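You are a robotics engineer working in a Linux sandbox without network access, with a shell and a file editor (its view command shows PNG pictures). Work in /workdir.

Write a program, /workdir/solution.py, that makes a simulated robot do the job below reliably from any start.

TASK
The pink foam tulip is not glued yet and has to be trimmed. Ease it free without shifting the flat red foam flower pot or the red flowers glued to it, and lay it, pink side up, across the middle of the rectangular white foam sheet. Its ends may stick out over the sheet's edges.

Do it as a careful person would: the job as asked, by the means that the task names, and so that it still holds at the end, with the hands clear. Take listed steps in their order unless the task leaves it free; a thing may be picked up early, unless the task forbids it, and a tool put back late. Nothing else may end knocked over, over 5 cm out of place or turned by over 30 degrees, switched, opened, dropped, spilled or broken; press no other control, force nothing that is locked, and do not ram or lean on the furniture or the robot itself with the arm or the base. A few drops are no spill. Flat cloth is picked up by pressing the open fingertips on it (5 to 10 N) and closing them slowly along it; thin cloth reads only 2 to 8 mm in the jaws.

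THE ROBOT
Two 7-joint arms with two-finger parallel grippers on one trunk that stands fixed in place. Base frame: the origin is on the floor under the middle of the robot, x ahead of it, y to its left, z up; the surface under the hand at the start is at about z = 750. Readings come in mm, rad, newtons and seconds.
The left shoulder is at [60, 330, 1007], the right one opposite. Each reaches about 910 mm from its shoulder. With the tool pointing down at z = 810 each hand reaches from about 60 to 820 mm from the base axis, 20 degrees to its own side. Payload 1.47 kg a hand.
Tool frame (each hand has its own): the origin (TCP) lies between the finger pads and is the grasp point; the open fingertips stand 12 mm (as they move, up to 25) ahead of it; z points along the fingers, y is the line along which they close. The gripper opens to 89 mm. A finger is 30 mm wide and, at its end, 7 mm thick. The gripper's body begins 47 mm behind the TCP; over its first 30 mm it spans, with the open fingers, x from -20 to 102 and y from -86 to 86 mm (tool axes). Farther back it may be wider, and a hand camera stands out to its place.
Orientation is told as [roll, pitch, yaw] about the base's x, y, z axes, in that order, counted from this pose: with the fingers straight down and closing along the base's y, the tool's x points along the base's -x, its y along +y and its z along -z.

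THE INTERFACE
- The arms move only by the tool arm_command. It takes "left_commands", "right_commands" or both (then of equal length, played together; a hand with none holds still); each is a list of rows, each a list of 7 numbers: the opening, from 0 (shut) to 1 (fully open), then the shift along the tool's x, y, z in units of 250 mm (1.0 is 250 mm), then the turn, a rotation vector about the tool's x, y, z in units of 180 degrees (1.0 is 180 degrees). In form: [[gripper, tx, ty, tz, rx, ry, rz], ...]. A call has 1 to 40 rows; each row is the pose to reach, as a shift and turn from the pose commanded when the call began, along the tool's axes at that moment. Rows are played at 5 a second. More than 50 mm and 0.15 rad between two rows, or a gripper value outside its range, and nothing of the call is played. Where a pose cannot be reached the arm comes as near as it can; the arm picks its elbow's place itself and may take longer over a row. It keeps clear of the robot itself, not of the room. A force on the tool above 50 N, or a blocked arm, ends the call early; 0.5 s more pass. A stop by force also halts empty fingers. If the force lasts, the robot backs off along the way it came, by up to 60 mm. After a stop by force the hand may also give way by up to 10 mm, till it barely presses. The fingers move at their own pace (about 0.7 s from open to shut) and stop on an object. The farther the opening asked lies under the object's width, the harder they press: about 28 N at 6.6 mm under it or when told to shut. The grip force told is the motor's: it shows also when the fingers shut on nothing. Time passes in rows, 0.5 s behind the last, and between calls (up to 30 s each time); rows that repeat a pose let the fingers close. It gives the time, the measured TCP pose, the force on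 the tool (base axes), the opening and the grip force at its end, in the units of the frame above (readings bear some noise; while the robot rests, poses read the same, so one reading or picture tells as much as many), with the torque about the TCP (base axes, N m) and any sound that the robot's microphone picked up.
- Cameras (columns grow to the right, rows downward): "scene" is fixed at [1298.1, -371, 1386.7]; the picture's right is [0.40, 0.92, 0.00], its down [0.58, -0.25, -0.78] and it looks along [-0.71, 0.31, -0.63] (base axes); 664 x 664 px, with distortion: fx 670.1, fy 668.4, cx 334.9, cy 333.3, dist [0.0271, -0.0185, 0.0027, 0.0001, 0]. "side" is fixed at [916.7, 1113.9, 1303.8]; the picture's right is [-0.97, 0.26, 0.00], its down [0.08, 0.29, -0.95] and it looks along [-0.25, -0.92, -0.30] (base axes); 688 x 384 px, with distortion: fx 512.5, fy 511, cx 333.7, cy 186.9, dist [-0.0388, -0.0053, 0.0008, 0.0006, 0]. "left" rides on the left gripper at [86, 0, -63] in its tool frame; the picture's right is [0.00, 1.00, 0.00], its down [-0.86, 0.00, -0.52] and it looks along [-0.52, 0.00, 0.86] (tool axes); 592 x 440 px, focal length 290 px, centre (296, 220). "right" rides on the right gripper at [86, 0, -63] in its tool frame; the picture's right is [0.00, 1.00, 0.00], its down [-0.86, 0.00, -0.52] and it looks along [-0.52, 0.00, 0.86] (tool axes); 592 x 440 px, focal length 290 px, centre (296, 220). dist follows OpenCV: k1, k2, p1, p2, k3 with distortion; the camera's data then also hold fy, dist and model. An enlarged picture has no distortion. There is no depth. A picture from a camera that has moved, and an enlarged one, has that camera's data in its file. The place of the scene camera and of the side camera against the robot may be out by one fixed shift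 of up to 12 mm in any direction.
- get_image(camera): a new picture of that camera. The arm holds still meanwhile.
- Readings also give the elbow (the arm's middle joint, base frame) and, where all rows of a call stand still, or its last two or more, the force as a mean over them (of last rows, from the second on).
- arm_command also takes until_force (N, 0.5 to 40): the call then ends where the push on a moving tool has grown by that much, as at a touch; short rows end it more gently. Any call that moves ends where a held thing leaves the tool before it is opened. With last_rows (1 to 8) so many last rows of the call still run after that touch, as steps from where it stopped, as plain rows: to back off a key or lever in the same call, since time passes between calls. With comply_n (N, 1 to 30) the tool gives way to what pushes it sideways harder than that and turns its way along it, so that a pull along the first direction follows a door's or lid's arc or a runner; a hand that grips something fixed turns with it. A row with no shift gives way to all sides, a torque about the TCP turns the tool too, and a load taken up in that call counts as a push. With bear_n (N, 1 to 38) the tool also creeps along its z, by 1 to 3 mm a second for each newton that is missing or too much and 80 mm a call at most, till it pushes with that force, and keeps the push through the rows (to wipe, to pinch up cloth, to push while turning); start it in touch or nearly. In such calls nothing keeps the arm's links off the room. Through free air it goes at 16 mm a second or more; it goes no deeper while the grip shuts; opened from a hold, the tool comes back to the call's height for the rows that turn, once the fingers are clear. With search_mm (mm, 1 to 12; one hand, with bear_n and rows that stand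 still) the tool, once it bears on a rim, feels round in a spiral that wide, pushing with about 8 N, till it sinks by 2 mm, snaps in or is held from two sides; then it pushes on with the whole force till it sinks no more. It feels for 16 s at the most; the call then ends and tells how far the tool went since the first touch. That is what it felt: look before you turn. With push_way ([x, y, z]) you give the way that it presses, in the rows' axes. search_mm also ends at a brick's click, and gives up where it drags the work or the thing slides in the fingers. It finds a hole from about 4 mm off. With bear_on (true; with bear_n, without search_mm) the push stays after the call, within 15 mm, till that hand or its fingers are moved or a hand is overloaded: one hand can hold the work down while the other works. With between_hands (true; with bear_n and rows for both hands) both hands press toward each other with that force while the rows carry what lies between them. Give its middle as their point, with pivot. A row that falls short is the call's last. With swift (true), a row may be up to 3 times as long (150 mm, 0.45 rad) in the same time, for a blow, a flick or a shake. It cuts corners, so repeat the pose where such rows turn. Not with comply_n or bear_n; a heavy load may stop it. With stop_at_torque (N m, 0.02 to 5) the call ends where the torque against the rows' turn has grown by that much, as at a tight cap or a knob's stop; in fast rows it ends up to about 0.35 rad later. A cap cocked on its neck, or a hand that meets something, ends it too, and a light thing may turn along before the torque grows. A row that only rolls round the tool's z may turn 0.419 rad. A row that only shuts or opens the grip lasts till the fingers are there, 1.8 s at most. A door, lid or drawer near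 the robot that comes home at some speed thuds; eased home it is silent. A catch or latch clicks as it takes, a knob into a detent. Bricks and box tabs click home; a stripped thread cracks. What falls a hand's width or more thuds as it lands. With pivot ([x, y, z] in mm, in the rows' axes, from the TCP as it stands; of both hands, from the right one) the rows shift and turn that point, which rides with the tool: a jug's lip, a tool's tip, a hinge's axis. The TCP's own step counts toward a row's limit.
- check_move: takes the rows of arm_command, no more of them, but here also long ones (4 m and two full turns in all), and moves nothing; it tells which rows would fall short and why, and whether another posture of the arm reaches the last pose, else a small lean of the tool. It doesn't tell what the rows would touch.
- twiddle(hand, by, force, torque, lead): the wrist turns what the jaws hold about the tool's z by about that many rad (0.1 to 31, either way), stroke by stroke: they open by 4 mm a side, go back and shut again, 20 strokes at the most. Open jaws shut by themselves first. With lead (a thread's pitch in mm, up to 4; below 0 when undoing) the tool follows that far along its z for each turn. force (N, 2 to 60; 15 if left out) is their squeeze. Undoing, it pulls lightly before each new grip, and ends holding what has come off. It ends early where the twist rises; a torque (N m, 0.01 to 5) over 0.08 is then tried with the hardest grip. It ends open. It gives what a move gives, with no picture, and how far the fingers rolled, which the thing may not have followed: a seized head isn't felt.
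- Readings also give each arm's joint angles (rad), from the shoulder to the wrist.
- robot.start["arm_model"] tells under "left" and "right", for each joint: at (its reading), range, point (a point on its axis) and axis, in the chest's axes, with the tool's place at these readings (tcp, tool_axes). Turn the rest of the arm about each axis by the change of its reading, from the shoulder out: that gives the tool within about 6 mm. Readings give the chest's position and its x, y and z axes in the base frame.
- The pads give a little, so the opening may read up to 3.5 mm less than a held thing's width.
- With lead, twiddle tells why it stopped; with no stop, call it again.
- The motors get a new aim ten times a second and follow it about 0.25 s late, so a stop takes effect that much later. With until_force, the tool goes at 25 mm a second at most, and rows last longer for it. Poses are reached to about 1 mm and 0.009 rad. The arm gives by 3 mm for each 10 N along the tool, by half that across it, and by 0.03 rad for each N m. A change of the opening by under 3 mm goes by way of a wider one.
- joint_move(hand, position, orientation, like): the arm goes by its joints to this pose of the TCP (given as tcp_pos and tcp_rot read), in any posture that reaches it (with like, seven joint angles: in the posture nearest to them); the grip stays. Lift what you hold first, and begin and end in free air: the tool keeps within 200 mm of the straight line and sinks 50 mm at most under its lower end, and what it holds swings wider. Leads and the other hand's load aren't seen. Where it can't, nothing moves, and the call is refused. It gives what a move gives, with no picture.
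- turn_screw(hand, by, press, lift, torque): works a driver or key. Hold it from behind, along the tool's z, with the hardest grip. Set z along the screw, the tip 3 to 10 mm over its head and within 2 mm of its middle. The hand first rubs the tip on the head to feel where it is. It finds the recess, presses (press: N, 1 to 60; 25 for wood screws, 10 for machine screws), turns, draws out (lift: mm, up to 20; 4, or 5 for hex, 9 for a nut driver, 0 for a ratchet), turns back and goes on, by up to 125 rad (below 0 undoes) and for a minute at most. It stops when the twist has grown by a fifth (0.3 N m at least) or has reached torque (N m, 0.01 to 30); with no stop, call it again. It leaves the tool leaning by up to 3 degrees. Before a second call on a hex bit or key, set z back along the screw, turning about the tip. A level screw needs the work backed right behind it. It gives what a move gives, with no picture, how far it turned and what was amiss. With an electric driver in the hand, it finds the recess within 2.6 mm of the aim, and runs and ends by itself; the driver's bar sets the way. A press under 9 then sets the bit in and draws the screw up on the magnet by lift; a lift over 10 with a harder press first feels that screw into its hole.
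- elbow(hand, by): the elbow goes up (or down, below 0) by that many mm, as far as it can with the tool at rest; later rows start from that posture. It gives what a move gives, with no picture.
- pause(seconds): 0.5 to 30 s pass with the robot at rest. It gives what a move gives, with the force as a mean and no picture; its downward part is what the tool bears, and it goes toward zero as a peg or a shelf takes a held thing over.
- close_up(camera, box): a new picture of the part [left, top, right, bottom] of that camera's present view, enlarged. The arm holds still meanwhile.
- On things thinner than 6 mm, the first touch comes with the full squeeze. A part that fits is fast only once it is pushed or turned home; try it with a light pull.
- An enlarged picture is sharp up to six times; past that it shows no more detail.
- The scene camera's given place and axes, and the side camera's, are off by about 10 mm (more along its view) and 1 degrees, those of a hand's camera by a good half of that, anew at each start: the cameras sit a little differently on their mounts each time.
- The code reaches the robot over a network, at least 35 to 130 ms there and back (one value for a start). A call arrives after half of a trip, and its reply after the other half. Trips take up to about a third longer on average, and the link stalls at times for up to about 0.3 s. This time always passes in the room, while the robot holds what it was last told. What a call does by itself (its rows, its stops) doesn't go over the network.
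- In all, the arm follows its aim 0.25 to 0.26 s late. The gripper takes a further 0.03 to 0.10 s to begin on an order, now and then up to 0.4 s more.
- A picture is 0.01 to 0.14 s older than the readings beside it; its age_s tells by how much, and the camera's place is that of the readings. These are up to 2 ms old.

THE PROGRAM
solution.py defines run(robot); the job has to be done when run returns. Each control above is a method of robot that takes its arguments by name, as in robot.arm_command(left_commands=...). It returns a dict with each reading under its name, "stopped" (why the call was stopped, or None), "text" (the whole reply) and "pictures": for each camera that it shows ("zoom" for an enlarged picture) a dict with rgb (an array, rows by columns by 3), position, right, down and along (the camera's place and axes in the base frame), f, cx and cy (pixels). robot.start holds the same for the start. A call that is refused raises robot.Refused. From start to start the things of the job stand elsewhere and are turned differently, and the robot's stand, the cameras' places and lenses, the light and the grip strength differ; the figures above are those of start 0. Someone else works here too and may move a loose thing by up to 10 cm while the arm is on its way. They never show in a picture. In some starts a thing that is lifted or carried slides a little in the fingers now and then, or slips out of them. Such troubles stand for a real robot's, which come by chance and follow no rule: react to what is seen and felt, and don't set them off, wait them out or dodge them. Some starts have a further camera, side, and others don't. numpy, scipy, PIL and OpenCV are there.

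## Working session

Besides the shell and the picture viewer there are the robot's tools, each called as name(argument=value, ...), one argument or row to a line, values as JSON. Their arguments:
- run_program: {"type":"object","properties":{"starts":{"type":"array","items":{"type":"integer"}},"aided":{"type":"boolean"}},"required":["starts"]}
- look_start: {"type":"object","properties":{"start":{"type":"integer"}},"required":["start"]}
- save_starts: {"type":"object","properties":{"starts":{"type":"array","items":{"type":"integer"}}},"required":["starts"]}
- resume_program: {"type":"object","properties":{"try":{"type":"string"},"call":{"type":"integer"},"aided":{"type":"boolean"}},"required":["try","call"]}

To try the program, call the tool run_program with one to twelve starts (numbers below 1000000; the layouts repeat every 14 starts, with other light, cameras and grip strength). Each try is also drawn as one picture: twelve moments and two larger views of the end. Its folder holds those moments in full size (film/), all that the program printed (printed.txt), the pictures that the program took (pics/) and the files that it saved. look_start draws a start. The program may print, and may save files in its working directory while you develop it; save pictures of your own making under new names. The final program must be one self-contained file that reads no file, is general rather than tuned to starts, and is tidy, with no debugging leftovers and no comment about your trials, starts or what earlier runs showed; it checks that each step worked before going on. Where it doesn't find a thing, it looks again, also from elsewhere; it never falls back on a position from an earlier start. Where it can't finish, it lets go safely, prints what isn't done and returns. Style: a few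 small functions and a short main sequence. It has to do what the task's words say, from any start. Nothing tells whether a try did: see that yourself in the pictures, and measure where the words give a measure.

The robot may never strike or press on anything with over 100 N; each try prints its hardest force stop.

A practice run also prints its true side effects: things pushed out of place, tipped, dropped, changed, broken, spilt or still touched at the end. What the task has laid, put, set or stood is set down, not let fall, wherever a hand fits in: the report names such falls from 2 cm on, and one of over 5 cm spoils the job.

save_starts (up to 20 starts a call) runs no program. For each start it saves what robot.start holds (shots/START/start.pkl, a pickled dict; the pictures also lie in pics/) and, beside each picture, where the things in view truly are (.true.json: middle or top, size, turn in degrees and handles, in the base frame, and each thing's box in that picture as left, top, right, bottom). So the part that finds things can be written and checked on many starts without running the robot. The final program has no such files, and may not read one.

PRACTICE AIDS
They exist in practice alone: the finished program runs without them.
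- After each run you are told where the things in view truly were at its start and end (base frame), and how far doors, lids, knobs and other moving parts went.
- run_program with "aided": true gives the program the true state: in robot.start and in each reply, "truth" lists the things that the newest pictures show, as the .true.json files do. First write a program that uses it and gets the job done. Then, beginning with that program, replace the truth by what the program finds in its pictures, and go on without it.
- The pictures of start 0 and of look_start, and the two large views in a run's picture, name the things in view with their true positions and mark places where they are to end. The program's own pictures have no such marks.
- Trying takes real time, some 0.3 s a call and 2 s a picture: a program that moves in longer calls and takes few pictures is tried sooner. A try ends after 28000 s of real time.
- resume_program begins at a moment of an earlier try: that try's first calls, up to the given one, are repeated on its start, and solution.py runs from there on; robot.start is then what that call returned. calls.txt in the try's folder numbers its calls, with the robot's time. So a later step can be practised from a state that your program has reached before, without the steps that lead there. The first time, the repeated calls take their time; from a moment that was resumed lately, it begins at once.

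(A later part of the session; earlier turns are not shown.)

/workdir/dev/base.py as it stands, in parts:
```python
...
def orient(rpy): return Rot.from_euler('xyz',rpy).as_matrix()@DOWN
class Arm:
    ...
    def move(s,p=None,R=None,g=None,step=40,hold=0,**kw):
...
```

View /workdir/dev/m1.png

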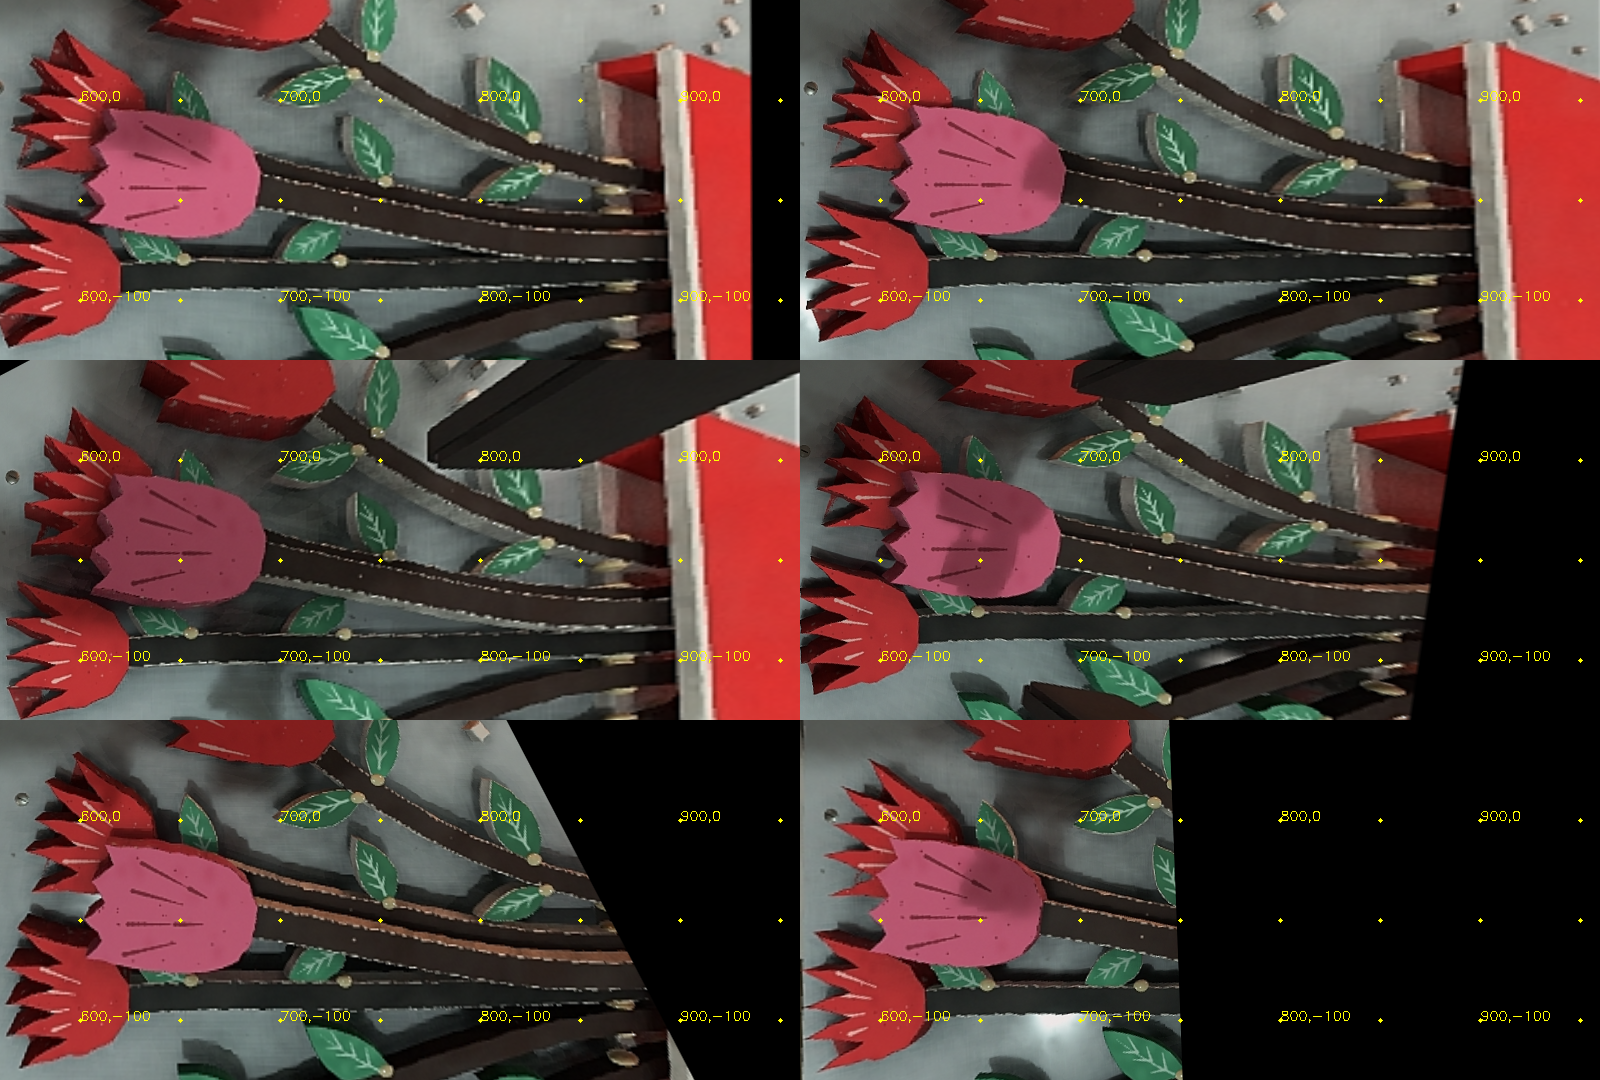

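View /workdir/dev/m2.png

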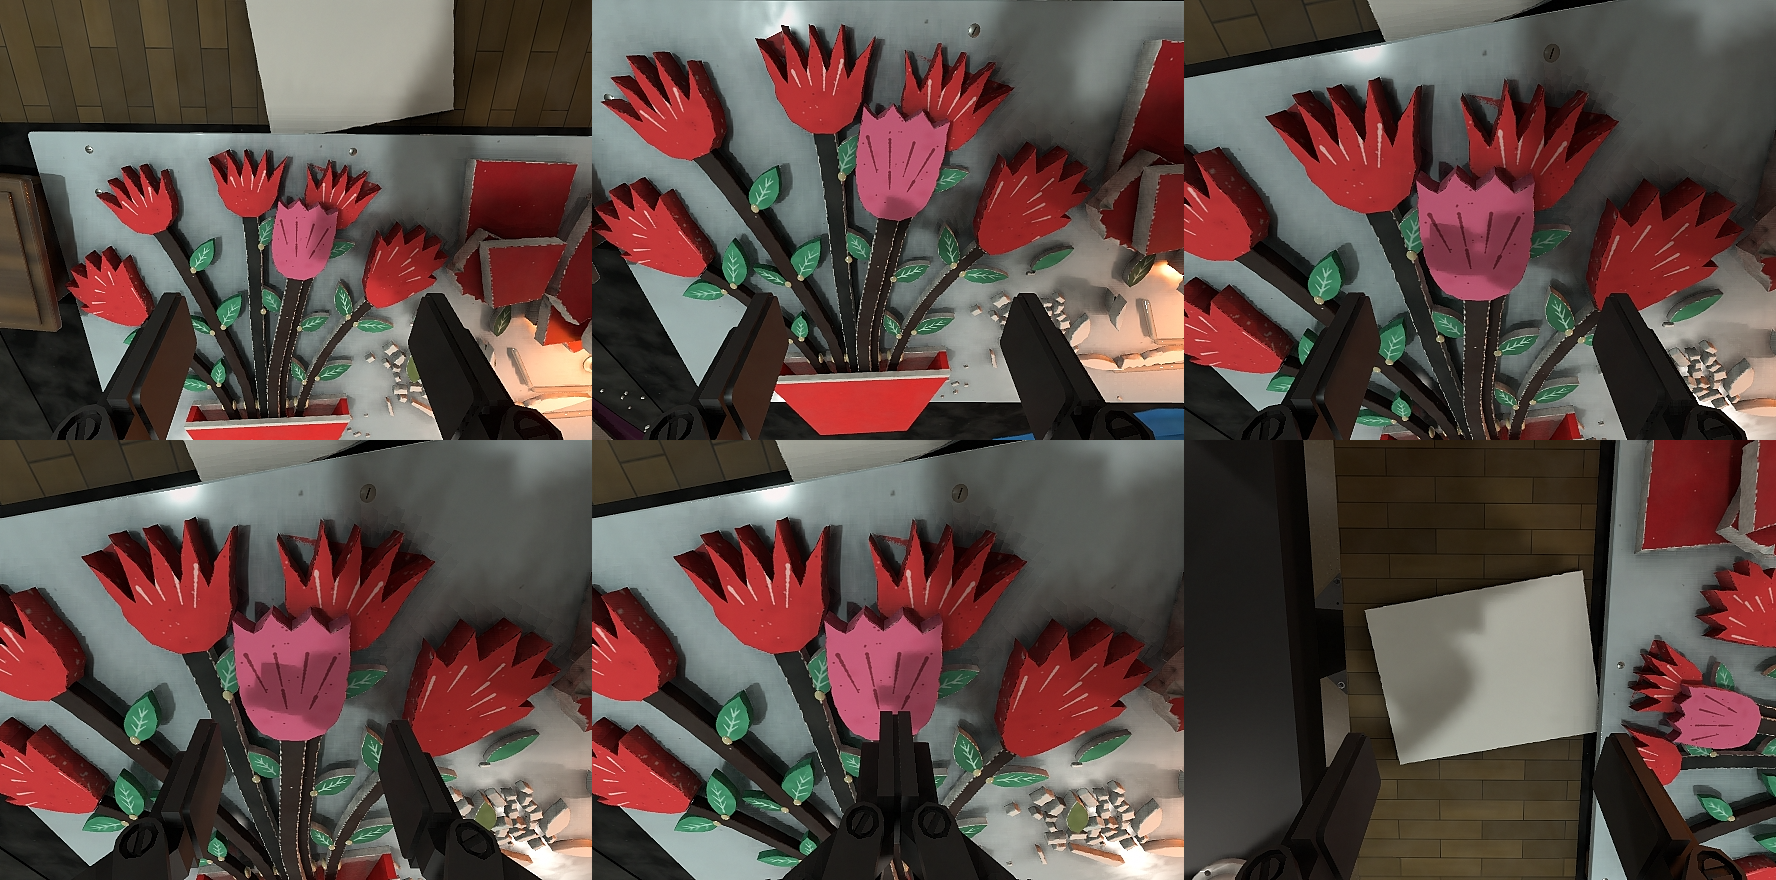

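```bash
cd /workdir; cat dev/base.py | sed "s/print('move'.*/log('move',np.round(p,1),'->',r[s.side+'_tcp_pos'],r[s.side+'_tcp_rot'],'F',r[s.side+'_wrist_force'],'w',r[s.side+'_grip_width'],r[s.side+'_grasp_force'],r['stopped'],'t',r['time_s'],tr(r))/" > solution.py; cat >> solution.py <<'E'
LOG=open('log.txt','w')
def log(*a): print(*a,file=LOG,flush=True)
def thing(r,n): return next((t for t in r['truth'] if t['name']==n),None)
def tr(r):
    o=''
    for n in ('foam tulip','foam flower pot','small foam sheet'):
        t=thing(r,n)
        if t: o+=f" | {n[-5:]} {t['centre']} {t['yaw']} {t['tilt']}"
    return '\n        '+o
def tip(w): return np.sqrt(55**2-(w/2-9)**2)-30
def run(robot):
    a=Arm(robot,'right'); b=Arm(robot,'left')
    T=np.array(thing(robot.start,'foam tulip')['centre'])
    b.move([380,520,1100],orient([-.5,.4,0]))
    G=T+[-131,9,0]
    R=orient([0,0,np.radians(171)])
    a.move([G[0]-40,G[1],950],orient([0,0,-1.6]))
    a.move([G[0],G[1],900],R,g=.92)
    robot.get_image(camera='scene')
    z=802.5+tip(58)
    a.move([G[0],G[1],z+15])
    a.move([G[0],G[1],z],step=3,until_force=4)
    for w in (70,64,61,58,55,52):
        a.move(g=w/89)
    robot.get_image(camera='right'); robot.get_image(camera='scene')
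    for k in range(4): a.move(a.p+[-22,0,.25],step=4,until_force=4)
    a.move(a.p+[0,0,25],step=4,until_force=4)
    S=np.array(thing(a.last,'small foam sheet')['centre'])
    a.move([S[0],S[1]-131,a.p[2]],step=15)
    r=a.move([S[0]-9,S[1]-131,a.p[2]],orient([0,0,np.radians(171+90)]),step=15)
    a.move(a.p+[0,0,-50],step=10)
    robot.get_image(camera='left');robot.get_image(camera='right');robot.get_image(camera='scene')
    a.move(a.p+[0,0,-25],step=1.5,until_force=3)
    log(a.last['text'])
    a.move(g=.92)
    a.move(a.p+[0,0,120])
    robot.get_image(camera='left');robot.get_image(camera='right')
E
```

```text
(no output)
```

run_program(
  starts=[0,12,13],
  aided=true,
)

```text
start 0: the program ran to its end; ended at 40 s after 30 calls; force stops 0; side effects: pot was pushed out of place; picture: runs/005_start0/film.png
truly, at the start (base frame, mm): foam tulip middle [771.0, -45.0, 807.0], turned 90.0 degrees; small foam sheet middle [407.0, -2.0, 757.0], turned -79.0 degrees; foam flower pot middle [961.0, -83.0, 801.0], turned 90.0 degrees; foam offcut middle [628.0, 183.0, 789.0], turned 3.0 degrees; foam offcut middle [672.0, 179.0, 823.0], turned 94.0 degrees; foam offcut middle [629.0, 301.0, 819.0], turned 96.0 degrees; foam offcut middle [681.0, 172.0, 806.0], turned 67.0 degrees; foam offcut middle [654.0, 279.0, 810.0], turned 144.0 degrees; foam offcut middle [642.0, 367.0, 786.0], turned 65.0 degrees; foam offcut middle [728.0, 307.0, 828.0], turned 121.0 degrees; foam offcut middle [730.0, 288.0, 806.0], turned 101.0 degrees; foam flower middle [785.0, 34.0, 791.0], turned 90.0 degrees; foam scrap middle [689.0, 357.0, 793.0], turned 102.0 degrees; foam flower middle [756.0, -17.0, 791.0], turned 90.0 degrees; foam leaf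 middle [747.0, 117.0, 785.0], turned 126.0 degrees; foam bar middle [681.0, 378.0, 795.0], turned 29.0 degrees
truly, at the end (base frame, mm): foam tulip middle [410.0, 3.0, 811.0], turned 179.0 degrees; small foam sheet middle [407.0, -2.0, 757.0], turned -79.0 degrees; foam flower pot middle [756.0, -104.0, 801.0], turned 83.0 degrees; foam flower middle [545.0, -167.0, 791.0], turned 83.0 degrees; foam flower middle [554.0, -90.0, 794.0], turned 83.0 degrees; foam flower middle [559.0, -13.0, 784.0], turned 83.0 degrees; foam flower middle [580.0, -214.0, 788.0], turned 82.0 degrees; foam flower middle [596.0, 35.0, 791.0], turned 83.0 degrees; foam offcut middle [628.0, 183.0, 789.0], turned 3.0 degrees; foam sheet offcut middle [624.0, 532.0, 766.0], turned 102.0 degrees; pot of red poster paint middle [300.0, 760.0, 771.0], turned 90.0 degrees; foam offcut middle [672.0, 179.0, 823.0], turned 94.0 degrees; foam offcut middle [681.0, 172.0, 806.0], turned 67.0 degrees; unpainted foam flower head middle [469.0, 761.0, 759.0], turned 104.0 degrees; foam offcut middle [642.0, 367.0, 786.0], turned 65.0 degrees; foam offcut middle [629.0, 301.0, 819.0], turned 96.0 degrees
truly, parts that move: wooden box lid turns from 0 (shut) to 100 (open) degrees: -0 at the start, -0 to -0 on the way, -0 at the end

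start 12: the program ran to its end; ended at 44 s after 30 calls; force stops 0; side effects: none; picture: runs/005_start12/film.png
truly, at the start (base frame, mm): foam tulip middle [821.0, -95.0, 807.0], turned 90.0 degrees; small foam sheet middle [372.0, 4.0, 756.0], turned -167.0 degrees; foam flower pot middle [1011.0, -133.0, 801.0], turned 90.0 degrees; foam flower middle [811.0, -223.0, 791.0], turned 90.0 degrees; foam flower middle [809.0, -145.0, 791.0], turned 90.0 degrees; foam flower middle [855.0, -263.0, 791.0], turned 90.0 degrees; foam offcut middle [679.0, 251.0, 819.0], turned 96.0 degrees; foam flower middle [806.0, -67.0, 791.0], turned 90.0 degrees; foam offcut middle [678.0, 133.0, 789.0], turned 3.0 degrees; wooden box lid middle [700.0, -526.0, 819.0], turned to -0.0 degrees (shut 0.0, open 100.0); foam offcut middle [722.0, 129.0, 823.0], turned 94.0 degrees; foam offcut middle [704.0, 229.0, 810.0], turned 144.0 degrees; foam offcut middle [731.0, 122.0, 806.0], turned 67.0 degrees; wooden box middle [700.0, -526.0, 781.0], turned 85.0 degrees; foam offcut middle [692.0, 317.0, 786.0], turned 65.0 degrees; foam flower middle [835.0, -16.0, 791.0], turned 90.0 degrees
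truly, at the end (base frame, mm): foam tulip middle [370.0, 6.0, 769.0], turned 179.0 degrees; small foam sheet middle [372.0, 5.0, 756.0], turned -167.0 degrees; foam flower pot middle [979.0, -130.0, 801.0], turned 91.0 degrees; foam flower middle [777.0, -144.0, 791.0], turned 91.0 degrees; foam flower middle [774.0, -66.0, 791.0], turned 91.0 degrees; foam flower middle [780.0, -222.0, 791.0], turned 91.0 degrees; pot of red poster paint middle [350.0, 710.0, 771.0], turned 90.0 degrees; foam flower middle [802.0, -15.0, 791.0], turned 91.0 degrees; unpainted foam flower head middle [519.0, 711.0, 759.0], turned 104.0 degrees; foam offcut middle [678.0, 133.0, 789.0], turned 3.0 degrees; pot of green poster paint middle [350.0, 800.0, 771.0], turned 90.0 degrees; foam offcut middle [722.0, 129.0, 823.0], turned 94.0 degrees; flat paint brush middle [425.0, 790.0, 755.0], turned 92.0 degrees; foam sheet offcut middle [674.0, 482.0, 766.0], turned 102.0 degrees
truly, parts that move: wooden box lid turns from 0 (shut) to 100 (open) degrees: -0 at the start, -0 to -0 on the way, -0 at the end

start 13: the program ran to its end; ended at 39 s after 30 calls; force stops 0; side effects: none; picture: runs/005_start13/film.png
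truly, at the start (base frame, mm): foam tulip middle [771.0, -95.0, 807.0], turned 90.0 degrees; small foam sheet middle [347.0, 242.0, 756.0], turned 84.0 degrees; foam flower pot middle [961.0, -133.0, 801.0], turned 90.0 degrees; wooden box lid middle [650.0, -526.0, 819.0], turned to -0.0 degrees (shut 0.0, open 100.0); scrap tub middle [340.0, -760.0, 785.0], turned 90.0 degrees; wooden box middle [650.0, -526.0, 781.0], turned 85.0 degrees; foam offcut middle [629.0, 251.0, 819.0], turned 96.0 degrees; pencil middle [450.0, -840.0, 754.0], turned 96.0 degrees; foam offcut middle [654.0, 229.0, 810.0], turned 144.0 degrees; foam offcut middle [642.0, 317.0, 786.0], turned 65.0 degrees; foam offcut middle [628.0, 133.0, 789.0], turned 3.0 degrees; foam offcut middle [672.0, 129.0, 823.0], turned 94.0 degrees; foam bar middle [681.0, 328.0, 795.0], turned 29.0 degrees; foam scrap middle [689.0, 307.0, 793.0], turned 102.0 degrees; foam offcut middle [681.0, 122.0, 806.0], turned 67.0 degrees; foam offcut middle [728.0, 257.0, 828.0], turned 121.0 degrees
truly, at the end (base frame, mm): foam tulip middle [771.0, -95.0, 807.0], turned 90.0 degrees; small foam sheet middle [347.0, 242.0, 756.0], turned 84.0 degrees; foam flower pot middle [961.0, -133.0, 801.0], turned 90.0 degrees; wooden box lid middle [650.0, -526.0, 819.0], turned to -0.0 degrees (shut 0.0, open 100.0); wooden box middle [650.0, -526.0, 781.0], turned 85.0 degrees; pencil middle [450.0, -840.0, 754.0], turned 96.0 degrees; scrap tub middle [340.0, -760.0, 785.0], turned 90.0 degrees; pot of red poster paint middle [300.0, 710.0, 771.0], turned 90.0 degrees; unpainted foam flower head middle [469.0, 711.0, 759.0], turned 104.0 degrees; foam sheet offcut middle [624.0, 482.0, 766.0], turned 102.0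 degrees; unpainted foam flower middle [685.0, -1014.0, 755.0], turned 90.0 degrees; pot of green poster paint middle [300.0, 800.0, 771.0], turned 90.0 degrees; flat paint brush middle [375.0, 790.0, 755.0], turned 92.0 degrees; foam flower middle [805.0, -263.0, 791.0], turned 90.0 degrees
truly, parts that move: wooden box lid turns from 0 (shut) to 100 (open) degrees: -0 at the start, -0 to -0 on the way, -0 at the end
```

```bash
cd /workdir; for s in 0 12; do echo == $s; grep -A1 '^move' runs/005_start$s/log.txt | grep -v '^--' | sed 's/| sheet.*//' | paste - - | sed 's/\.0,/,/g; s/  */ /g' ; done; echo == 13; grep '^move' runs/005_start13/log.txt | head -7
```

```text
== 0
move [ 380. 520. 1100.] -> [380.3, 518.2, 1101.3] [-0.499, 0.4, 0.0] F [0.4, -0.3, 1.0] w 88.9 0.0 None t 3.4 	 | tulip [771, -45, 807.0] 90.0 0 | r pot [961, -83, 801.0] 90.0 0 
move [600. -36. 950.] -> [599.9, -36.8, 950.3] [-0.004, 0.002, -1.602] F [0.1, -1.1, -0.9] w 88.8 0.0 None t 6.7 	 | tulip [771, -45, 807.0] 90.0 0 | r pot [961, -83, 801.0] 90.0 0 
move [640. -36. 900.] -> [640.2, -35.9, 899.7] [0.002, 0.002, 2.985] F [0.9, 0.5, -0.1] w 82.2 0.1 None t 10.3 	 | tulip [771, -45, 807.0] 90.0 0 | r pot [961, -83, 801.0] 90.0 0 
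move [640. -36. 838.7] -> [640.2, -36.2, 839.6] [0.002, 0.002, 2.986] F [-0.2, 1, 1.1] w 82.2 0.1 None t 11.4 	 | tulip [771, -45, 807.0] 90.0 0 | r pot [961, -83, 801.0] 90.0 0 
move [640. -36. 823.7] -> [640, -35.9, 824.0] [0.002, 0.002, 2.985] F [0.2, 0.3, -0.6] w 82.2 0.0 None t 12.9 	 | tulip [771, -45, 807.0] 90.0 0 | r pot [961, -83, 801.0] 90.0 0 
move [640. -36. 823.7] -> [639.9, -35.8, 824.0] [0.002, 0.002, 2.985] F [0.3, -0.4, -1.2] w 69.8 0.1 None t 13.9 	 | tulip [772, -44, 807.0] 90.0 0 | r pot [961, -83, 801.0] 90.0 0 
move [640. -36. 823.7] -> [639.9, -35.8, 824.0] [0.002, 0.002, 2.986] F [-0.5, -0.2, 0.4] w 64.0 0.1 None t 14.9 	 | tulip [772, -43, 807.0] 89.0 0 | r pot [961, -83, 801.0] 90.0 0 
move [640. -36. 823.7] -> [639.9, -35.8, 824.2] [0.002, 0.002, 2.986] F [0.7, -0.3, 0.6] w 63.2 8.0 None t 15.9 	 | tulip [772, -43, 807.0] 89.0 0 | r pot [961, -83, 801.0] 90.0 0 
move [640. -36. 823.7] -> [639.9, -35.8, 824.4] [0.002, 0.002, 2.986] F [-0.4, 0.3, 0.7] w 62.5 17.0 None t 16.9 	 | tulip [772, -43, 807.0] 89.0 0 | r pot [961, -83, 801.0] 90.0 0 
move [640. -36. 823.7] -> [640.1, -35.9, 825.1] [0.002, 0.002, 2.986] F [0.1, 0, 1.5] w 61.1 24.6 None t 18.1 	 | tulip [772, -43, 807.0] 89.0 0 | r pot [961, -83, 801.0] 90.0 0 
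move [640. -36. 823.7] -> [640.1, -35.9, 825.0] [0.002, 0.002, 2.986] F [-0.2, -0.3, 2.3] w 61.1 23.8 None t 18.9 	 | tulip [772, -43, 807.0] 89.0 0 | r pot [961, -83, 801.0] 90.0 0 
move [618. -36. 824.] -> [618.4, -36.3, 824.8] [0.002, 0.002, 2.986] F [0.8, -1.2, 2.3] w 61.1 24.2 None t 20.8 	 | tulip [751, -43, 807.0] 89.0 0 | r pot [940, -83, 801.0] 90.0 0 
move [596. -36. 824.2] -> [596.6, -36.8, 824.8] [0.002, 0.002, 2.985] F [-0.5, -0.5, 2.5] w 61.1 23.9 None t 22.6 	 | tulip [729, -44, 807.0] 89.0 0 | r pot [921, -82, 801.0] 90.0 0 
move [574. -36. 824.5] -> [574.3, -36, 824.9] [0.002, 0.002, 2.985] F [-0.3, -0.4, 0.9] w 61.1 23.2 None t 24.4 	 | tulip [707, -43, 807.0] 89.0 0 | r pot [902, -79, 801.0] 91.0 0 
move [552. -36. 824.7] -> [552.6, -36.3, 825.0] [0.002, 0.002, 2.985] F [0.1, 0, -0.3] w 61.1 23.0 None t 26.1 	 | tulip [685, -43, 807.0] 89.0 0 | r pot [901, -79, 801.0] 91.0 0 
move [552. -36. 849.7] -> [551.5, -35.5, 849.5] [0.002, 0, 2.986] F [-0.1, 0.9, -1.0] w 60.9 23.4 None t 28.1 	 | tulip [684, -42, 830.0] 89.0 1 | r pot [901, -78, 823.0] 91.0 3 
move [ 407. -133. 849.7] -> [406.7, -133, 849.5] [0, 0, 2.985] F [0.2, 0.2, -0.2] w 60.9 23.2 None t 31.1 	 | tulip [539, -140, 825.0] 89.0 3 | r pot [752, -197, 814.0] 70.0 5 
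move [ 398. -133. 849.7] -> [398, -133, 849.6] [0, -0.003, -1.728] F [0.4, -0.5, 0.6] w 60.9 23.4 None t 34.5 	 | tulip [405, -1, 822.0] 179.0 4 | r pot [753, -103, 801.0] 83.0 0 
move [ 398. -133. 799.7] -> [400.1, -131.3, 803.2] [0.009, -0.002, -1.731] F [-3, -0.5, 13.4] w 61.2 23.8 None t 36.0 	 | tulip [407, 0, 804.0] 179.0 7 | r pot [751, -105, 820.0] 83.0 7 
move [ 398. -133. 774.7] -> [400.8, -131.1, 803.3] [0.011, 0, -1.733] F [-0.4, -0.3, 2.7] w 61.2 23.6 stopped in row 2 (right hand): the force on the tool changed by as much as was asked; the commanded pose now lies on the row's line, as far along as the tool got t 37.3 	 | tulip [408, 0, 805.0] 178.0 8 | r pot [752, -105, 820.0] 83.0 7 
move [ 400.8 -131.1 803.3] -> [400.8, -131, 802.4] [0.011, 0, -1.733] F [-0.2, 0.3, 0.1] w 81.1 0.0 None t 38.3 	 | tulip [408, 2, 801.0] 179.0 3 | r pot [754, -105, 809.0] 83.0 4 
move [ 400.8 -131.1 923.3] -> [400.9, -131.3, 922.5] [0.014, 0.002, -1.733] F [-0.8, -0.1, -0.3] w 81.1 0.0 None t 39.5 	 | tulip [410, 3, 811.0] 179.0 1 | r pot [756, -104, 801.0] 83.0 0 
== 12
move [ 380. 520. 1100.] -> [380.9, 519.1, 1100.4] [-0.501, 0.398, 0.0] F [0.2, 0, 0.0] w 88.5 0.0 None t 3.4 	 | tulip [821, -95, 807.0] 90.0 0 | r pot [1011, -133, 801.0] 90.0 0 
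move [650. -86. 950.] -> [651.1, -86.7, 950.7] [-0.004, -0.002, -1.602] F [-0.2, 0.4, -0.2] w 89.0 0.1 None t 6.8 	 | tulip [821, -95, 807.0] 90.0 0 | r pot [1011, -133, 801.0] 90.0 0 
move [690. -86. 900.] -> [689.6, -85.5, 900.8] [-0.004, -0.002, 2.979] F [-1, 0.3, 0.3] w 81.7 0.1 None t 10.4 	 | tulip [821, -95, 807.0] 90.0 0 | r pot [1011, -133, 801.0] 90.0 0 
move [690. -86. 838.7] -> [688.3, -85.1, 838.9] [-0.002, -0.002, 2.983] F [0, 0.1, 0.4] w 81.7 0.0 None t 11.8 	 | tulip [821, -95, 807.0] 90.0 0 | r pot [1011, -133, 801.0] 90.0 0 
move [690. -86. 823.7] -> [690.1, -86.5, 823.9] [-0.002, -0.002, 2.983] F [-0.3, 0.2, 0.0] w 81.7 0.0 None t 13.4 	 | tulip [821, -95, 807.0] 90.0 0 | r pot [1011, -133, 801.0] 90.0 0 
move [690. -86. 823.7] -> [690.1, -86.5, 823.6] [-0.002, -0.002, 2.983] F [-1, -0.1, -0.1] w 69.9 0.1 None t 14.4 	 | tulip [822, -94, 807.0] 90.0 0 | r pot [1011, -133, 801.0] 90.0 0 
move [690. -86. 823.7] -> [690.1, -86.5, 823.6] [-0.002, -0.002, 2.983] F [0.8, -0.4, -0.2] w 64.0 0.1 None t 15.4 	 | tulip [822, -93, 807.0] 89.0 0 | r pot [1011, -133, 801.0] 90.0 0 
move [690. -86. 823.7] -> [690.1, -86.5, 823.9] [-0.002, -0.002, 2.983] F [0.9, -0.2, 0.2] w 62.8 8.5 None t 16.3 	 | tulip [822, -93, 807.0] 89.0 0 | r pot [1011, -133, 801.0] 90.0 0 
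move [690. -86. 823.7] -> [690.1, -86.5, 824.0] [-0.002, -0.002, 2.983] F [0.5, -0.3, 0.0] w 62.5 15.0 None t 17.3 	 | tulip [822, -93, 807.0] 89.0 0 | r pot [1011, -133, 801.0] 90.0 0 
move [690. -86. 823.7] -> [690.1, -86.5, 824.2] [-0.002, -0.002, 2.983] F [-0.3, 0.9, 0.6] w 62.0 25.3 None t 18.2 	 | tulip [822, -93, 807.0] 89.0 0 | r pot [1011, -133, 801.0] 90.0 0 
move [690. -86. 823.7] -> [690.1, -86.5, 824.2] [-0.002, -0.002, 2.983] F [-0.8, -0.2, 1.0] w 62.0 25.8 None t 19.0 	 | tulip [822, -93, 807.0] 89.0 0 | r pot [1011, -133, 801.0] 90.0 0 
move [668. -86. 824.] -> [668.5, -86.5, 824.0] [-0.002, -0.002, 2.983] F [-0.3, -0.2, 1.4] w 62.0 25.2 None t 21.1 	 | tulip [801, -93, 807.0] 89.0 0 | r pot [993, -132, 801.0] 90.0 0 
move [646. -86. 824.2] -> [645, -85.9, 824.5] [-0.002, -0.002, 2.983] F [0, -0.3, -0.1] w 62.0 25.7 None t 22.9 	 | tulip [777, -92, 807.0] 89.0 0 | r pot [985, -130, 801.0] 91.0 0 
move [624. -86. 824.5] -> [624.7, -86.2, 824.6] [-0.002, -0.002, 2.983] F [0.3, -0.2, -0.6] w 62.0 26.1 None t 24.8 	 | tulip [757, -93, 808.0] 89.0 0 | r pot [982, -130, 801.0] 91.0 0 
move [602. -86. 824.7] -> [602.9, -86.2, 825.4] [-0.002, -0.002, 2.983] F [-0.1, -0.4, 0.7] w 62.0 25.6 None t 26.6 	 | tulip [735, -93, 809.0] 89.0 0 | r pot [979, -130, 801.0] 91.0 0 
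move [602. -86. 849.7] -> [602.7, -85.6, 849.4] [-0.004, -0.002, 2.983] F [-0.2, -0.7, 0.5] w 62.0 25.7 None t 28.7 	 | tulip [735, -92, 832.0] 89.0 0 | r pot [979, -130, 801.0] 91.0 0 
move [ 372. -127. 849.7] -> [372.5, -126.5, 850.1] [-0.002, -0.002, 2.983] F [0.3, 0.4, -0.1] w 62.0 26.1 None t 32.5 	 | tulip [505, -133, 833.0] 89.0 0 | r pot [979, -130, 801.0] 91.0 0 
move [ 363. -127. 849.7] -> [362.6, -126.6, 848.8] [0.002, 0.003, -1.731] F [0.5, -0.5, 0.5] w 62.0 25.6 None t 35.9 	 | tulip [370, 6, 832.0] 179.0 0 | r pot [979, -130, 801.0] 91.0 0 
move [ 363. -127. 799.7] -> [361.8, -126.9, 798.7] [0.002, 0.001, -1.733] F [-0.1, -1, -0.2] w 62.0 25.6 None t 37.6 	 | tulip [369, 5, 782.0] 179.0 0 | r pot [979, -130, 801.0] 91.0 0 
move [ 363. -127. 774.7] -> [362.9, -126.7, 786.0] [0.002, 0.001, -1.733] F [-0.2, 0.2, 1.1] w 62.0 25.4 stopped in row 11 (right hand): the force on the tool changed by as much as was asked; the commanded pose now lies on the row's line, as far along as the tool got t 40.9 	 | tulip [370, 6, 769.0] 179.0 0 | r pot [979, -130, 801.0] 91.0 0 
move [ 362.9 -126.7 786. ] -> [362.9, -126.6, 786.0] [0.002, 0.001, -1.733] F [-0.3, -0.3, 0.8] w 82.1 0.1 None t 41.9 	 | tulip [370, 6, 769.0] 179.0 0 | r pot [979, -130, 801.0] 91.0 0 
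move [ 362.9 -126.7 906. ] -> [363.7, -127.7, 904.2] [0.002, 0.003, -1.733] F [0.8, 0.3, 0.4] w 82.1 0.1 None t 43.3 	 | tulip [370, 6, 769.0] 179.0 0 | r pot [979, -130, 801.0] 91.0 0 
== 13
move [ 380.  520. 1100.] -> [378.5, 520.2, 1101.4] [-0.504, 0.399, -0.003] F [-0.4, 0.3, 0.3] w 88.8 0.1 None t 2.0 
move [600. -86. 950.] -> [542.9, -344.3, 985.2] [-0.007, -0.009, -0.834] F [-0.1, -0.3, -0.6] w 88.8 0.1 None t 5.5 
move [640. -86. 900.] -> [543.2, -345.2, 984.6] [-0.002, 0.005, -0.833] F [-0.6, 0.2, -0.6] w 81.9 0.0 None t 6.3 
move [640.  -86.  838.7] -> [541.9, -344.9, 953.2] [-0.002, 0.007, -0.832] F [-0.1, 0.0, -0.1] w 81.9 0.2 None t 7.4 
move [640.  -86.  823.7] -> [541.2, -345.0, 938.5] [-0.002, 0.003, -0.833] F [-0.3, -0.1, -0.2] w 81.9 0.0 None t 8.9 
move [640.  -86.  823.7] -> [541.2, -345.1, 937.5] [-0.002, 0.005, -0.824] F [0.1, 0.1, 0.0] w 69.9 0.1 None t 9.9 
move [640.  -86.  823.7] -> [541.2, -345.1, 937.5] [-0.002, 0.005, -0.824] F [-0.3, 0.5, -1.0] w 64.1 0.0 None t 10.9 
```

View /workdir/runs/005_start0/film.png

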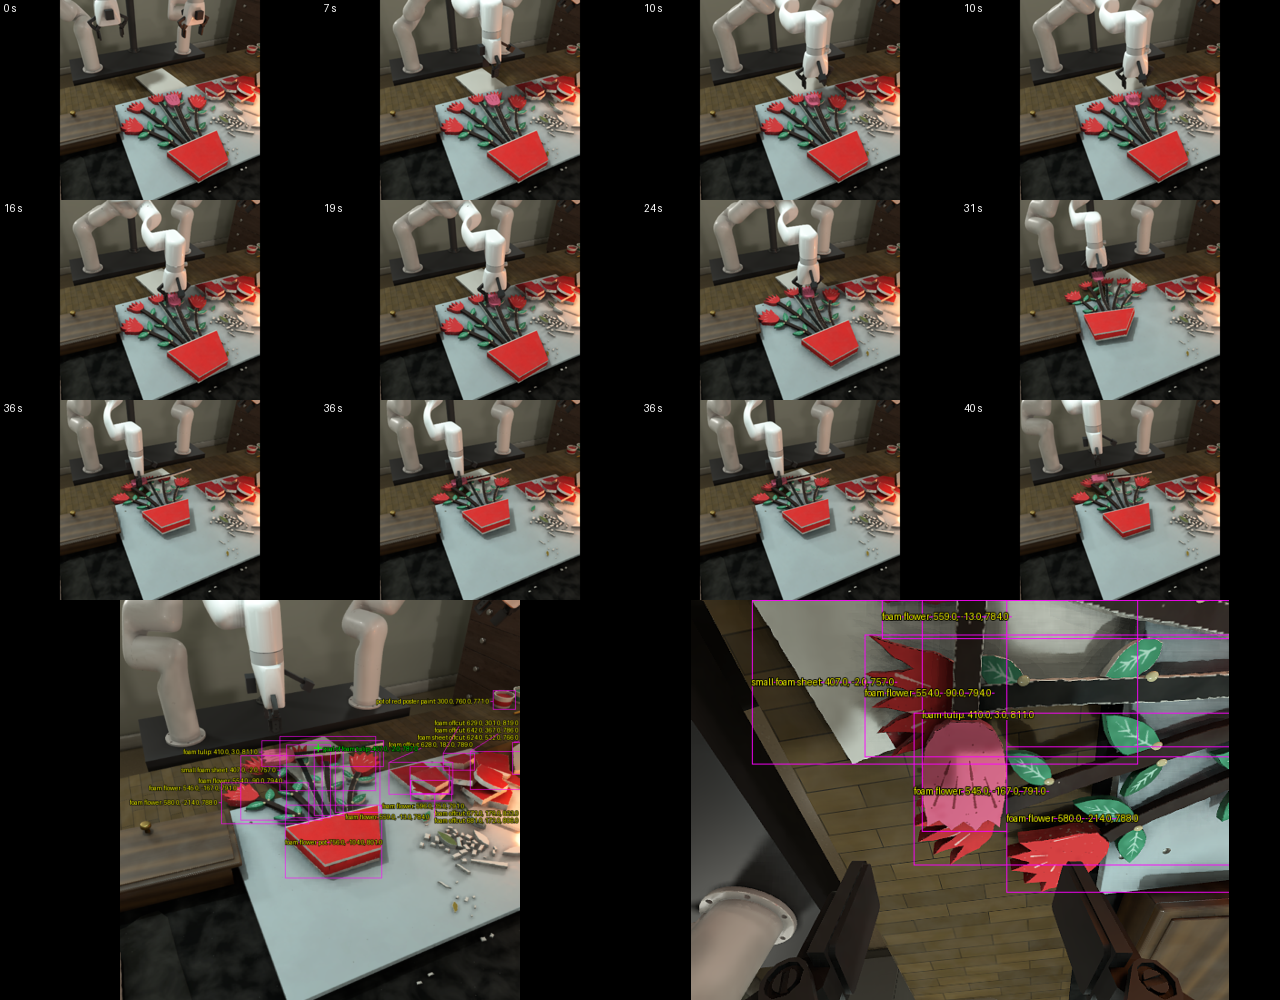

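```bash
cd /workdir; sed -n '1,/^def tip/p' solution.py > dev/base2.py; cat dev/base2.py > solution.py; cat >> solution.py <<'E'
def run(robot):
    a=Arm(robot,'right'); b=Arm(robot,'left')
    T=np.array(thing(robot.start,'foam tulip')['centre'])
    b.move([380,520,1100],orient([-.5,.4,0]))
    G=T+[-131,11,0]
    R=orient([0,0,np.radians(-8)])
    a.move([420,-260,900],R)
    for w in (82,62,20,0):
        a.move([420,-260,750+tip(w)+8],g=w/89,hold=3)
        a.move(a.p+[0,0,-14],step=.7,until_force=3)
        r=robot.pause(seconds=1)
        log('## touch',w,r['right_tcp_pos'][2]-750,r['right_wrist_force'],tip(w))
        a.move(a.p+[0,0,30])
    a.move([420,-260,900],R)
    a.move([G[0],G[1],900],R,g=.92)
    robot.get_image(camera='scene')
    z=804.5+tip(62)
    a.move([G[0],G[1],z+15])
    a.move([G[0],G[1],z],step=3,until_force=4)
    for w in (70,65,60):
        a.move(g=w/89)
    robot.close_up(camera='side',box=[200,205,270,265])
    robot.get_image(camera='right')
    robot.close_up(camera='right',box=[250,370,350,440])
    robot.get_image(camera='scene')
    p0=a.p.copy()
    for lift in (2,1,3,4,5,6,7,8,10):
        a.move(p0+[0,0,lift],step=1)
        r=robot.pause(seconds=1); log('## lift',lift,r['right_tcp_pos'],r['right_tcp_rot'],r['right_wrist_force'],tr(r)[9:80])
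        r=a.move(a.p+[-36,0,0],step=4); log('##    out',r['right_tcp_pos'],r['right_tcp_rot'],tr(r)[9:80])
        r=a.move(a.p+[36,0,0],step=4); log('##    in ',r['right_tcp_pos'],r['right_tcp_rot'],tr(r)[9:80])
E
```

```text
(no output)
```

run_program(
  starts=[0],
  aided=true,
)

```text
start 0: the program ran to its end; ended at 108 s after 66 calls; force stops 0; side effects: pink flower is still touched; picture: runs/006_start0/film.png
truly, at the start (base frame, mm): foam tulip middle [771.0, -45.0, 807.0], turned 90.0 degrees; small foam sheet middle [407.0, -2.0, 757.0], turned -79.0 degrees; foam flower pot middle [961.0, -83.0, 801.0], turned 90.0 degrees; foam offcut middle [628.0, 183.0, 789.0], turned 3.0 degrees; foam offcut middle [672.0, 179.0, 823.0], turned 94.0 degrees; foam offcut middle [629.0, 301.0, 819.0], turned 96.0 degrees; foam offcut middle [681.0, 172.0, 806.0], turned 67.0 degrees; foam offcut middle [654.0, 279.0, 810.0], turned 144.0 degrees; foam offcut middle [642.0, 367.0, 786.0], turned 65.0 degrees; foam offcut middle [728.0, 307.0, 828.0], turned 121.0 degrees; foam offcut middle [730.0, 288.0, 806.0], turned 101.0 degrees; foam flower middle [785.0, 34.0, 791.0], turned 90.0 degrees; foam scrap middle [689.0, 357.0, 793.0], turned 102.0 degrees; foam flower middle [756.0, -17.0, 791.0], turned 90.0 degrees; foam leaf middle [747.0, 117.0, 785.0], turned 126.0 degrees; foam bar middle [681.0, 378.0, 795.0], turned 29.0 degrees
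truly, at the end (base frame, mm): foam tulip middle [772.0, -42.0, 813.0], turned 89.0 degrees; small foam sheet middle [407.0, -2.0, 757.0], turned -79.0 degrees; foam flower pot middle [945.0, -76.0, 801.0], turned 92.0 degrees; foam flower middle [739.0, -16.0, 791.0], turned 92.0 degrees; foam flower middle [744.0, -94.0, 791.0], turned 92.0 degrees; foam flower middle [766.0, 36.0, 791.0], turned 92.0 degrees; foam flower middle [747.0, -172.0, 791.0], turned 92.0 degrees; foam leaf middle [747.0, 117.0, 785.0], turned 126.0 degrees; foam crumb middle [768.0, 102.0, 784.0], turned 91.0 degrees; foam scrap middle [805.0, 77.0, 786.0], turned 134.0 degrees; foam scrap middle [821.0, 52.0, 786.0], turned 133.0 degrees; foam offcut middle [681.0, 172.0, 806.0], turned 67.0 degrees; foam offcut middle [672.0, 179.0, 823.0], turned 94.0 degrees; foam offcut middle [628.0, 183.0, 789.0], turned 3.0 degrees; foam scrap middle [829.0, 75.0, 786.0], turned 45.0 degrees; foam scrap middle [820.0, 91.0, 787.0], turned 148.0 degrees
truly, parts that move: wooden box lid turns from 0 (shut) to 100 (open) degrees: -0 at the start, -0 to -0 on the way, -0 at the end
```

```bash
cd /workdir; grep '^##' runs/006_start0/log.txt | sed 's/\.0,/,/g'; grep -A1 '^move' runs/006_start0/log.txt | grep -v '^--' | sed 's/| sheet.*//' | paste - - | sed 's/\.0,/,/g; s/  */ /g' | sed -n 16,21p; ls runs/006_start0/pics
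```

```text
## touch 82 15.100000000000023 [0.2, -0.5, 0.9] 14.732538492690082
## touch 62 20.700000000000045 [0.9, -0.5, 0.7] 20.40833264451424
## touch 20 25.399999999999977 [0, 0.3, 0.6] 24.99090833947008
## touch 0 24.299999999999955 [0.3, 0.2, 1.4] 24.258639865002145
## lift 2 [638.6, -33.1, 826.8] [0, -0.002, -0.132] [0.2, 0.5, 0.5]  | tulip [772, -41, 808.0] 89.0 0 | r pot [961, -83, 801.0] 90.
##    out [603.4, -33.6, 828.1] [0, -0.003, -0.132]  | tulip [737, -42, 810.0] 89.0 0 | r pot [961, -83, 801.0] 90.
##    in  [639.1, -32.7, 827.6] [0, -0.002, -0.132]  | tulip [772, -41, 809.0] 89.0 0 | r pot [961, -83, 801.0] 90.
## lift 1 [639.2, -32.9, 826.1] [0, -0.002, -0.132] [0.5, 0.1, -0.4]  | tulip [773, -41, 807.0] 89.0 0 | r pot [961, -83, 801.0] 90.
##    out [603.2, -32.4, 827.0] [0, -0.003, -0.132]  | tulip [737, -41, 808.0] 89.0 0 | r pot [960, -83, 801.0] 90.
##    in  [638.6, -33.1, 826.1] [0, -0.002, -0.132]  | tulip [772, -41, 807.0] 89.0 0 | r pot [960, -83, 801.0] 90.
## lift 3 [638.3, -32.9, 827.6] [0, -0.002, -0.132] [-0.5, 0.1, 0.0]  | tulip [772, -41, 809.0] 89.0 0 | r pot [960, -83, 801.0] 90.
##    out [602.1, -32.5, 828.8] [0, -0.002, -0.132]  | tulip [735, -41, 810.0] 89.0 0 | r pot [959, -83, 801.0] 90.
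##    in  [638.5, -32.9, 828.8] [0, -0.002, -0.134]  | tulip [772, -41, 810.0] 89.0 0 | r pot [959, -83, 801.0] 90.
## lift 4 [638.6, -32.8, 829.9] [0, -0.002, -0.133] [-0.4, -0.4, -0.1]  | tulip [772, -41, 811.0] 89.0 0 | r pot [959, -83, 801.0] 90.
##    out [602.6, -33, 830.2] [0, -0.004, -0.133]  | tulip [736, -41, 811.0] 89.0 0 | r pot [957, -82, 801.0] 90.
##    in  [638.9, -33.7, 829.1] [0, -0.002, -0.134]  | tulip [772, -42, 810.0] 89.0 0 | r pot [957, -82, 801.0] 90.
## lift 5 [638.7, -33.3, 830.3] [0, -0.002, -0.133] [0.3, 0.4, -0.1]  | tulip [772, -42, 811.0] 89.0 0 | r pot [957, -82, 801.0] 90.
##    out [602.6, -32.5, 831.0] [0, -0.004, -0.133]  | tulip [736, -41, 811.0] 89.0 1 | r pot [953, -81, 801.0] 91.
##    in  [638.7, -33.2, 829.6] [0, -0.002, -0.135]  | tulip [772, -42, 810.0] 89.0 1 | r pot [953, -81, 801.0] 91.
## lift 6 [638.5, -32.8, 830.9] [0, -0.002, -0.133] [-0.3, 0, 0.1]  | tulip [772, -41, 811.0] 89.0 1 | r pot [953, -81, 801.0] 91.
##    out [602.9, -33.3, 831.6] [0, -0.003, -0.133]  | tulip [736, -42, 811.0] 89.0 1 | r pot [950, -79, 801.0] 91.
##    in  [639, -33.1, 831.4] [0, -0.002, -0.134]  | tulip [772, -41, 811.0] 89.0 1 | r pot [951, -79, 801.0] 91.
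## lift 7 [638.8, -32.6, 832.2] [0, -0.002, -0.133] [0, 0.3, 0.1]  | tulip [772, -41, 812.0] 89.0 1 | r pot [950, -79, 801.0] 91.
##    out [603.1, -32.9, 832.1] [0, -0.002, -0.133]  | tulip [736, -41, 811.0] 89.0 1 | r pot [947, -78, 801.0] 91.
##    in  [638.5, -32.5, 833.2] [0, -0.002, -0.133]  | tulip [772, -41, 812.0] 89.0 1 | r pot [947, -77, 801.0] 91.
## lift 8 [638.8, -32.8, 833.8] [0, -0.002, -0.133] [0.5, -0.4, 0.3]  | tulip [772, -41, 812.0] 89.0 1 | r pot [947, -78, 801.0] 91.
##    out [603.6, -33, 833.7] [0, -0.002, -0.133]  | tulip [737, -42, 812.0] 89.0 1 | r pot [944, -77, 801.0] 92.
##    in  [638.3, -32.8, 833.5] [0, -0.002, -0.133]  | tulip [772, -41, 812.0] 89.0 1 | r pot [945, -77, 801.0] 91.
## lift 10 [638.5, -32.7, 835.2] [0, -0.002, -0.133] [-0.4, -0.2, -0.2]  | tulip [772, -41, 813.0] 89.0 1 | r pot [945, -77, 801.0] 91.
##    out [603.3, -33.2, 835.1] [0, -0.002, -0.133]  | tulip [736, -42, 813.0] 89.0 1 | r pot [944, -77, 801.0] 92.
##    in  [638.9, -33.3, 835.6] [0, -0.002, -0.133]  | tulip [772, -42, 813.0] 89.0 2 | r pot [945, -76, 801.0] 92.
move [640. -34. 900.] -> [639.5, -32.5, 900.8] [-0.003, 0, -0.134] F [0.4, 0.1, 0.4] w 81.5 0.0 None t 37.0 	 | tulip [771, -45, 807.0] 90.0 0 | r pot [961, -83, 801.0] 90.0 0 
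move [640. -34. 839.9] -> [639.2, -33.9, 841.0] [0, -0.002, -0.132] F [0.1, 0.4, 0.5] w 81.5 0.1 None t 38.1 	 | tulip [771, -45, 807.0] 90.0 0 | r pot [961, -83, 801.0] 90.0 0 
move [640. -34. 824.9] -> [639.3, -33.2, 825.5] [0, -0.002, -0.132] F [-0.7, 0.1, -0.3] w 81.5 0.1 None t 39.7 	 | tulip [771, -45, 807.0] 90.0 0 | r pot [961, -83, 801.0] 90.0 0 
move [640. -34. 824.9] -> [639.2, -33.1, 825.6] [0, -0.002, -0.132] F [0.2, -0.5, -0.2] w 69.5 0.0 None t 40.7 	 | tulip [772, -43, 807.0] 89.0 0 | r pot [961, -83, 801.0] 90.0 0 
move [640. -34. 824.9] -> [639.2, -33.1, 825.6] [0, -0.002, -0.132] F [-0.6, 0.2, 0.0] w 64.9 0.0 None t 41.6 	 | tulip [772, -42, 807.0] 89.0 0 | r pot [961, -83, 801.0] 90.0 0 
move [640. -34. 824.9] -> [639.2, -33.1, 825.8] [0, -0.002, -0.132] F [0.4, 0.3, 0.5] w 63.1 9.9 None t 42.6 	 | tulip [773, -41, 807.0] 89.0 0 | r pot [961, -83, 801.0] 90.0 0 
000_left.json
000_left.png
000_right.json
000_right.png
000_scene.json
000_scene.png
000_side.json
000_side.png
027_scene.json
027_scene.png
034_zoom.json
034_zoom.png
035_right.json
035_right.png
036_zoom.json
036_zoom.png
037_scene.json
037_scene.png
```

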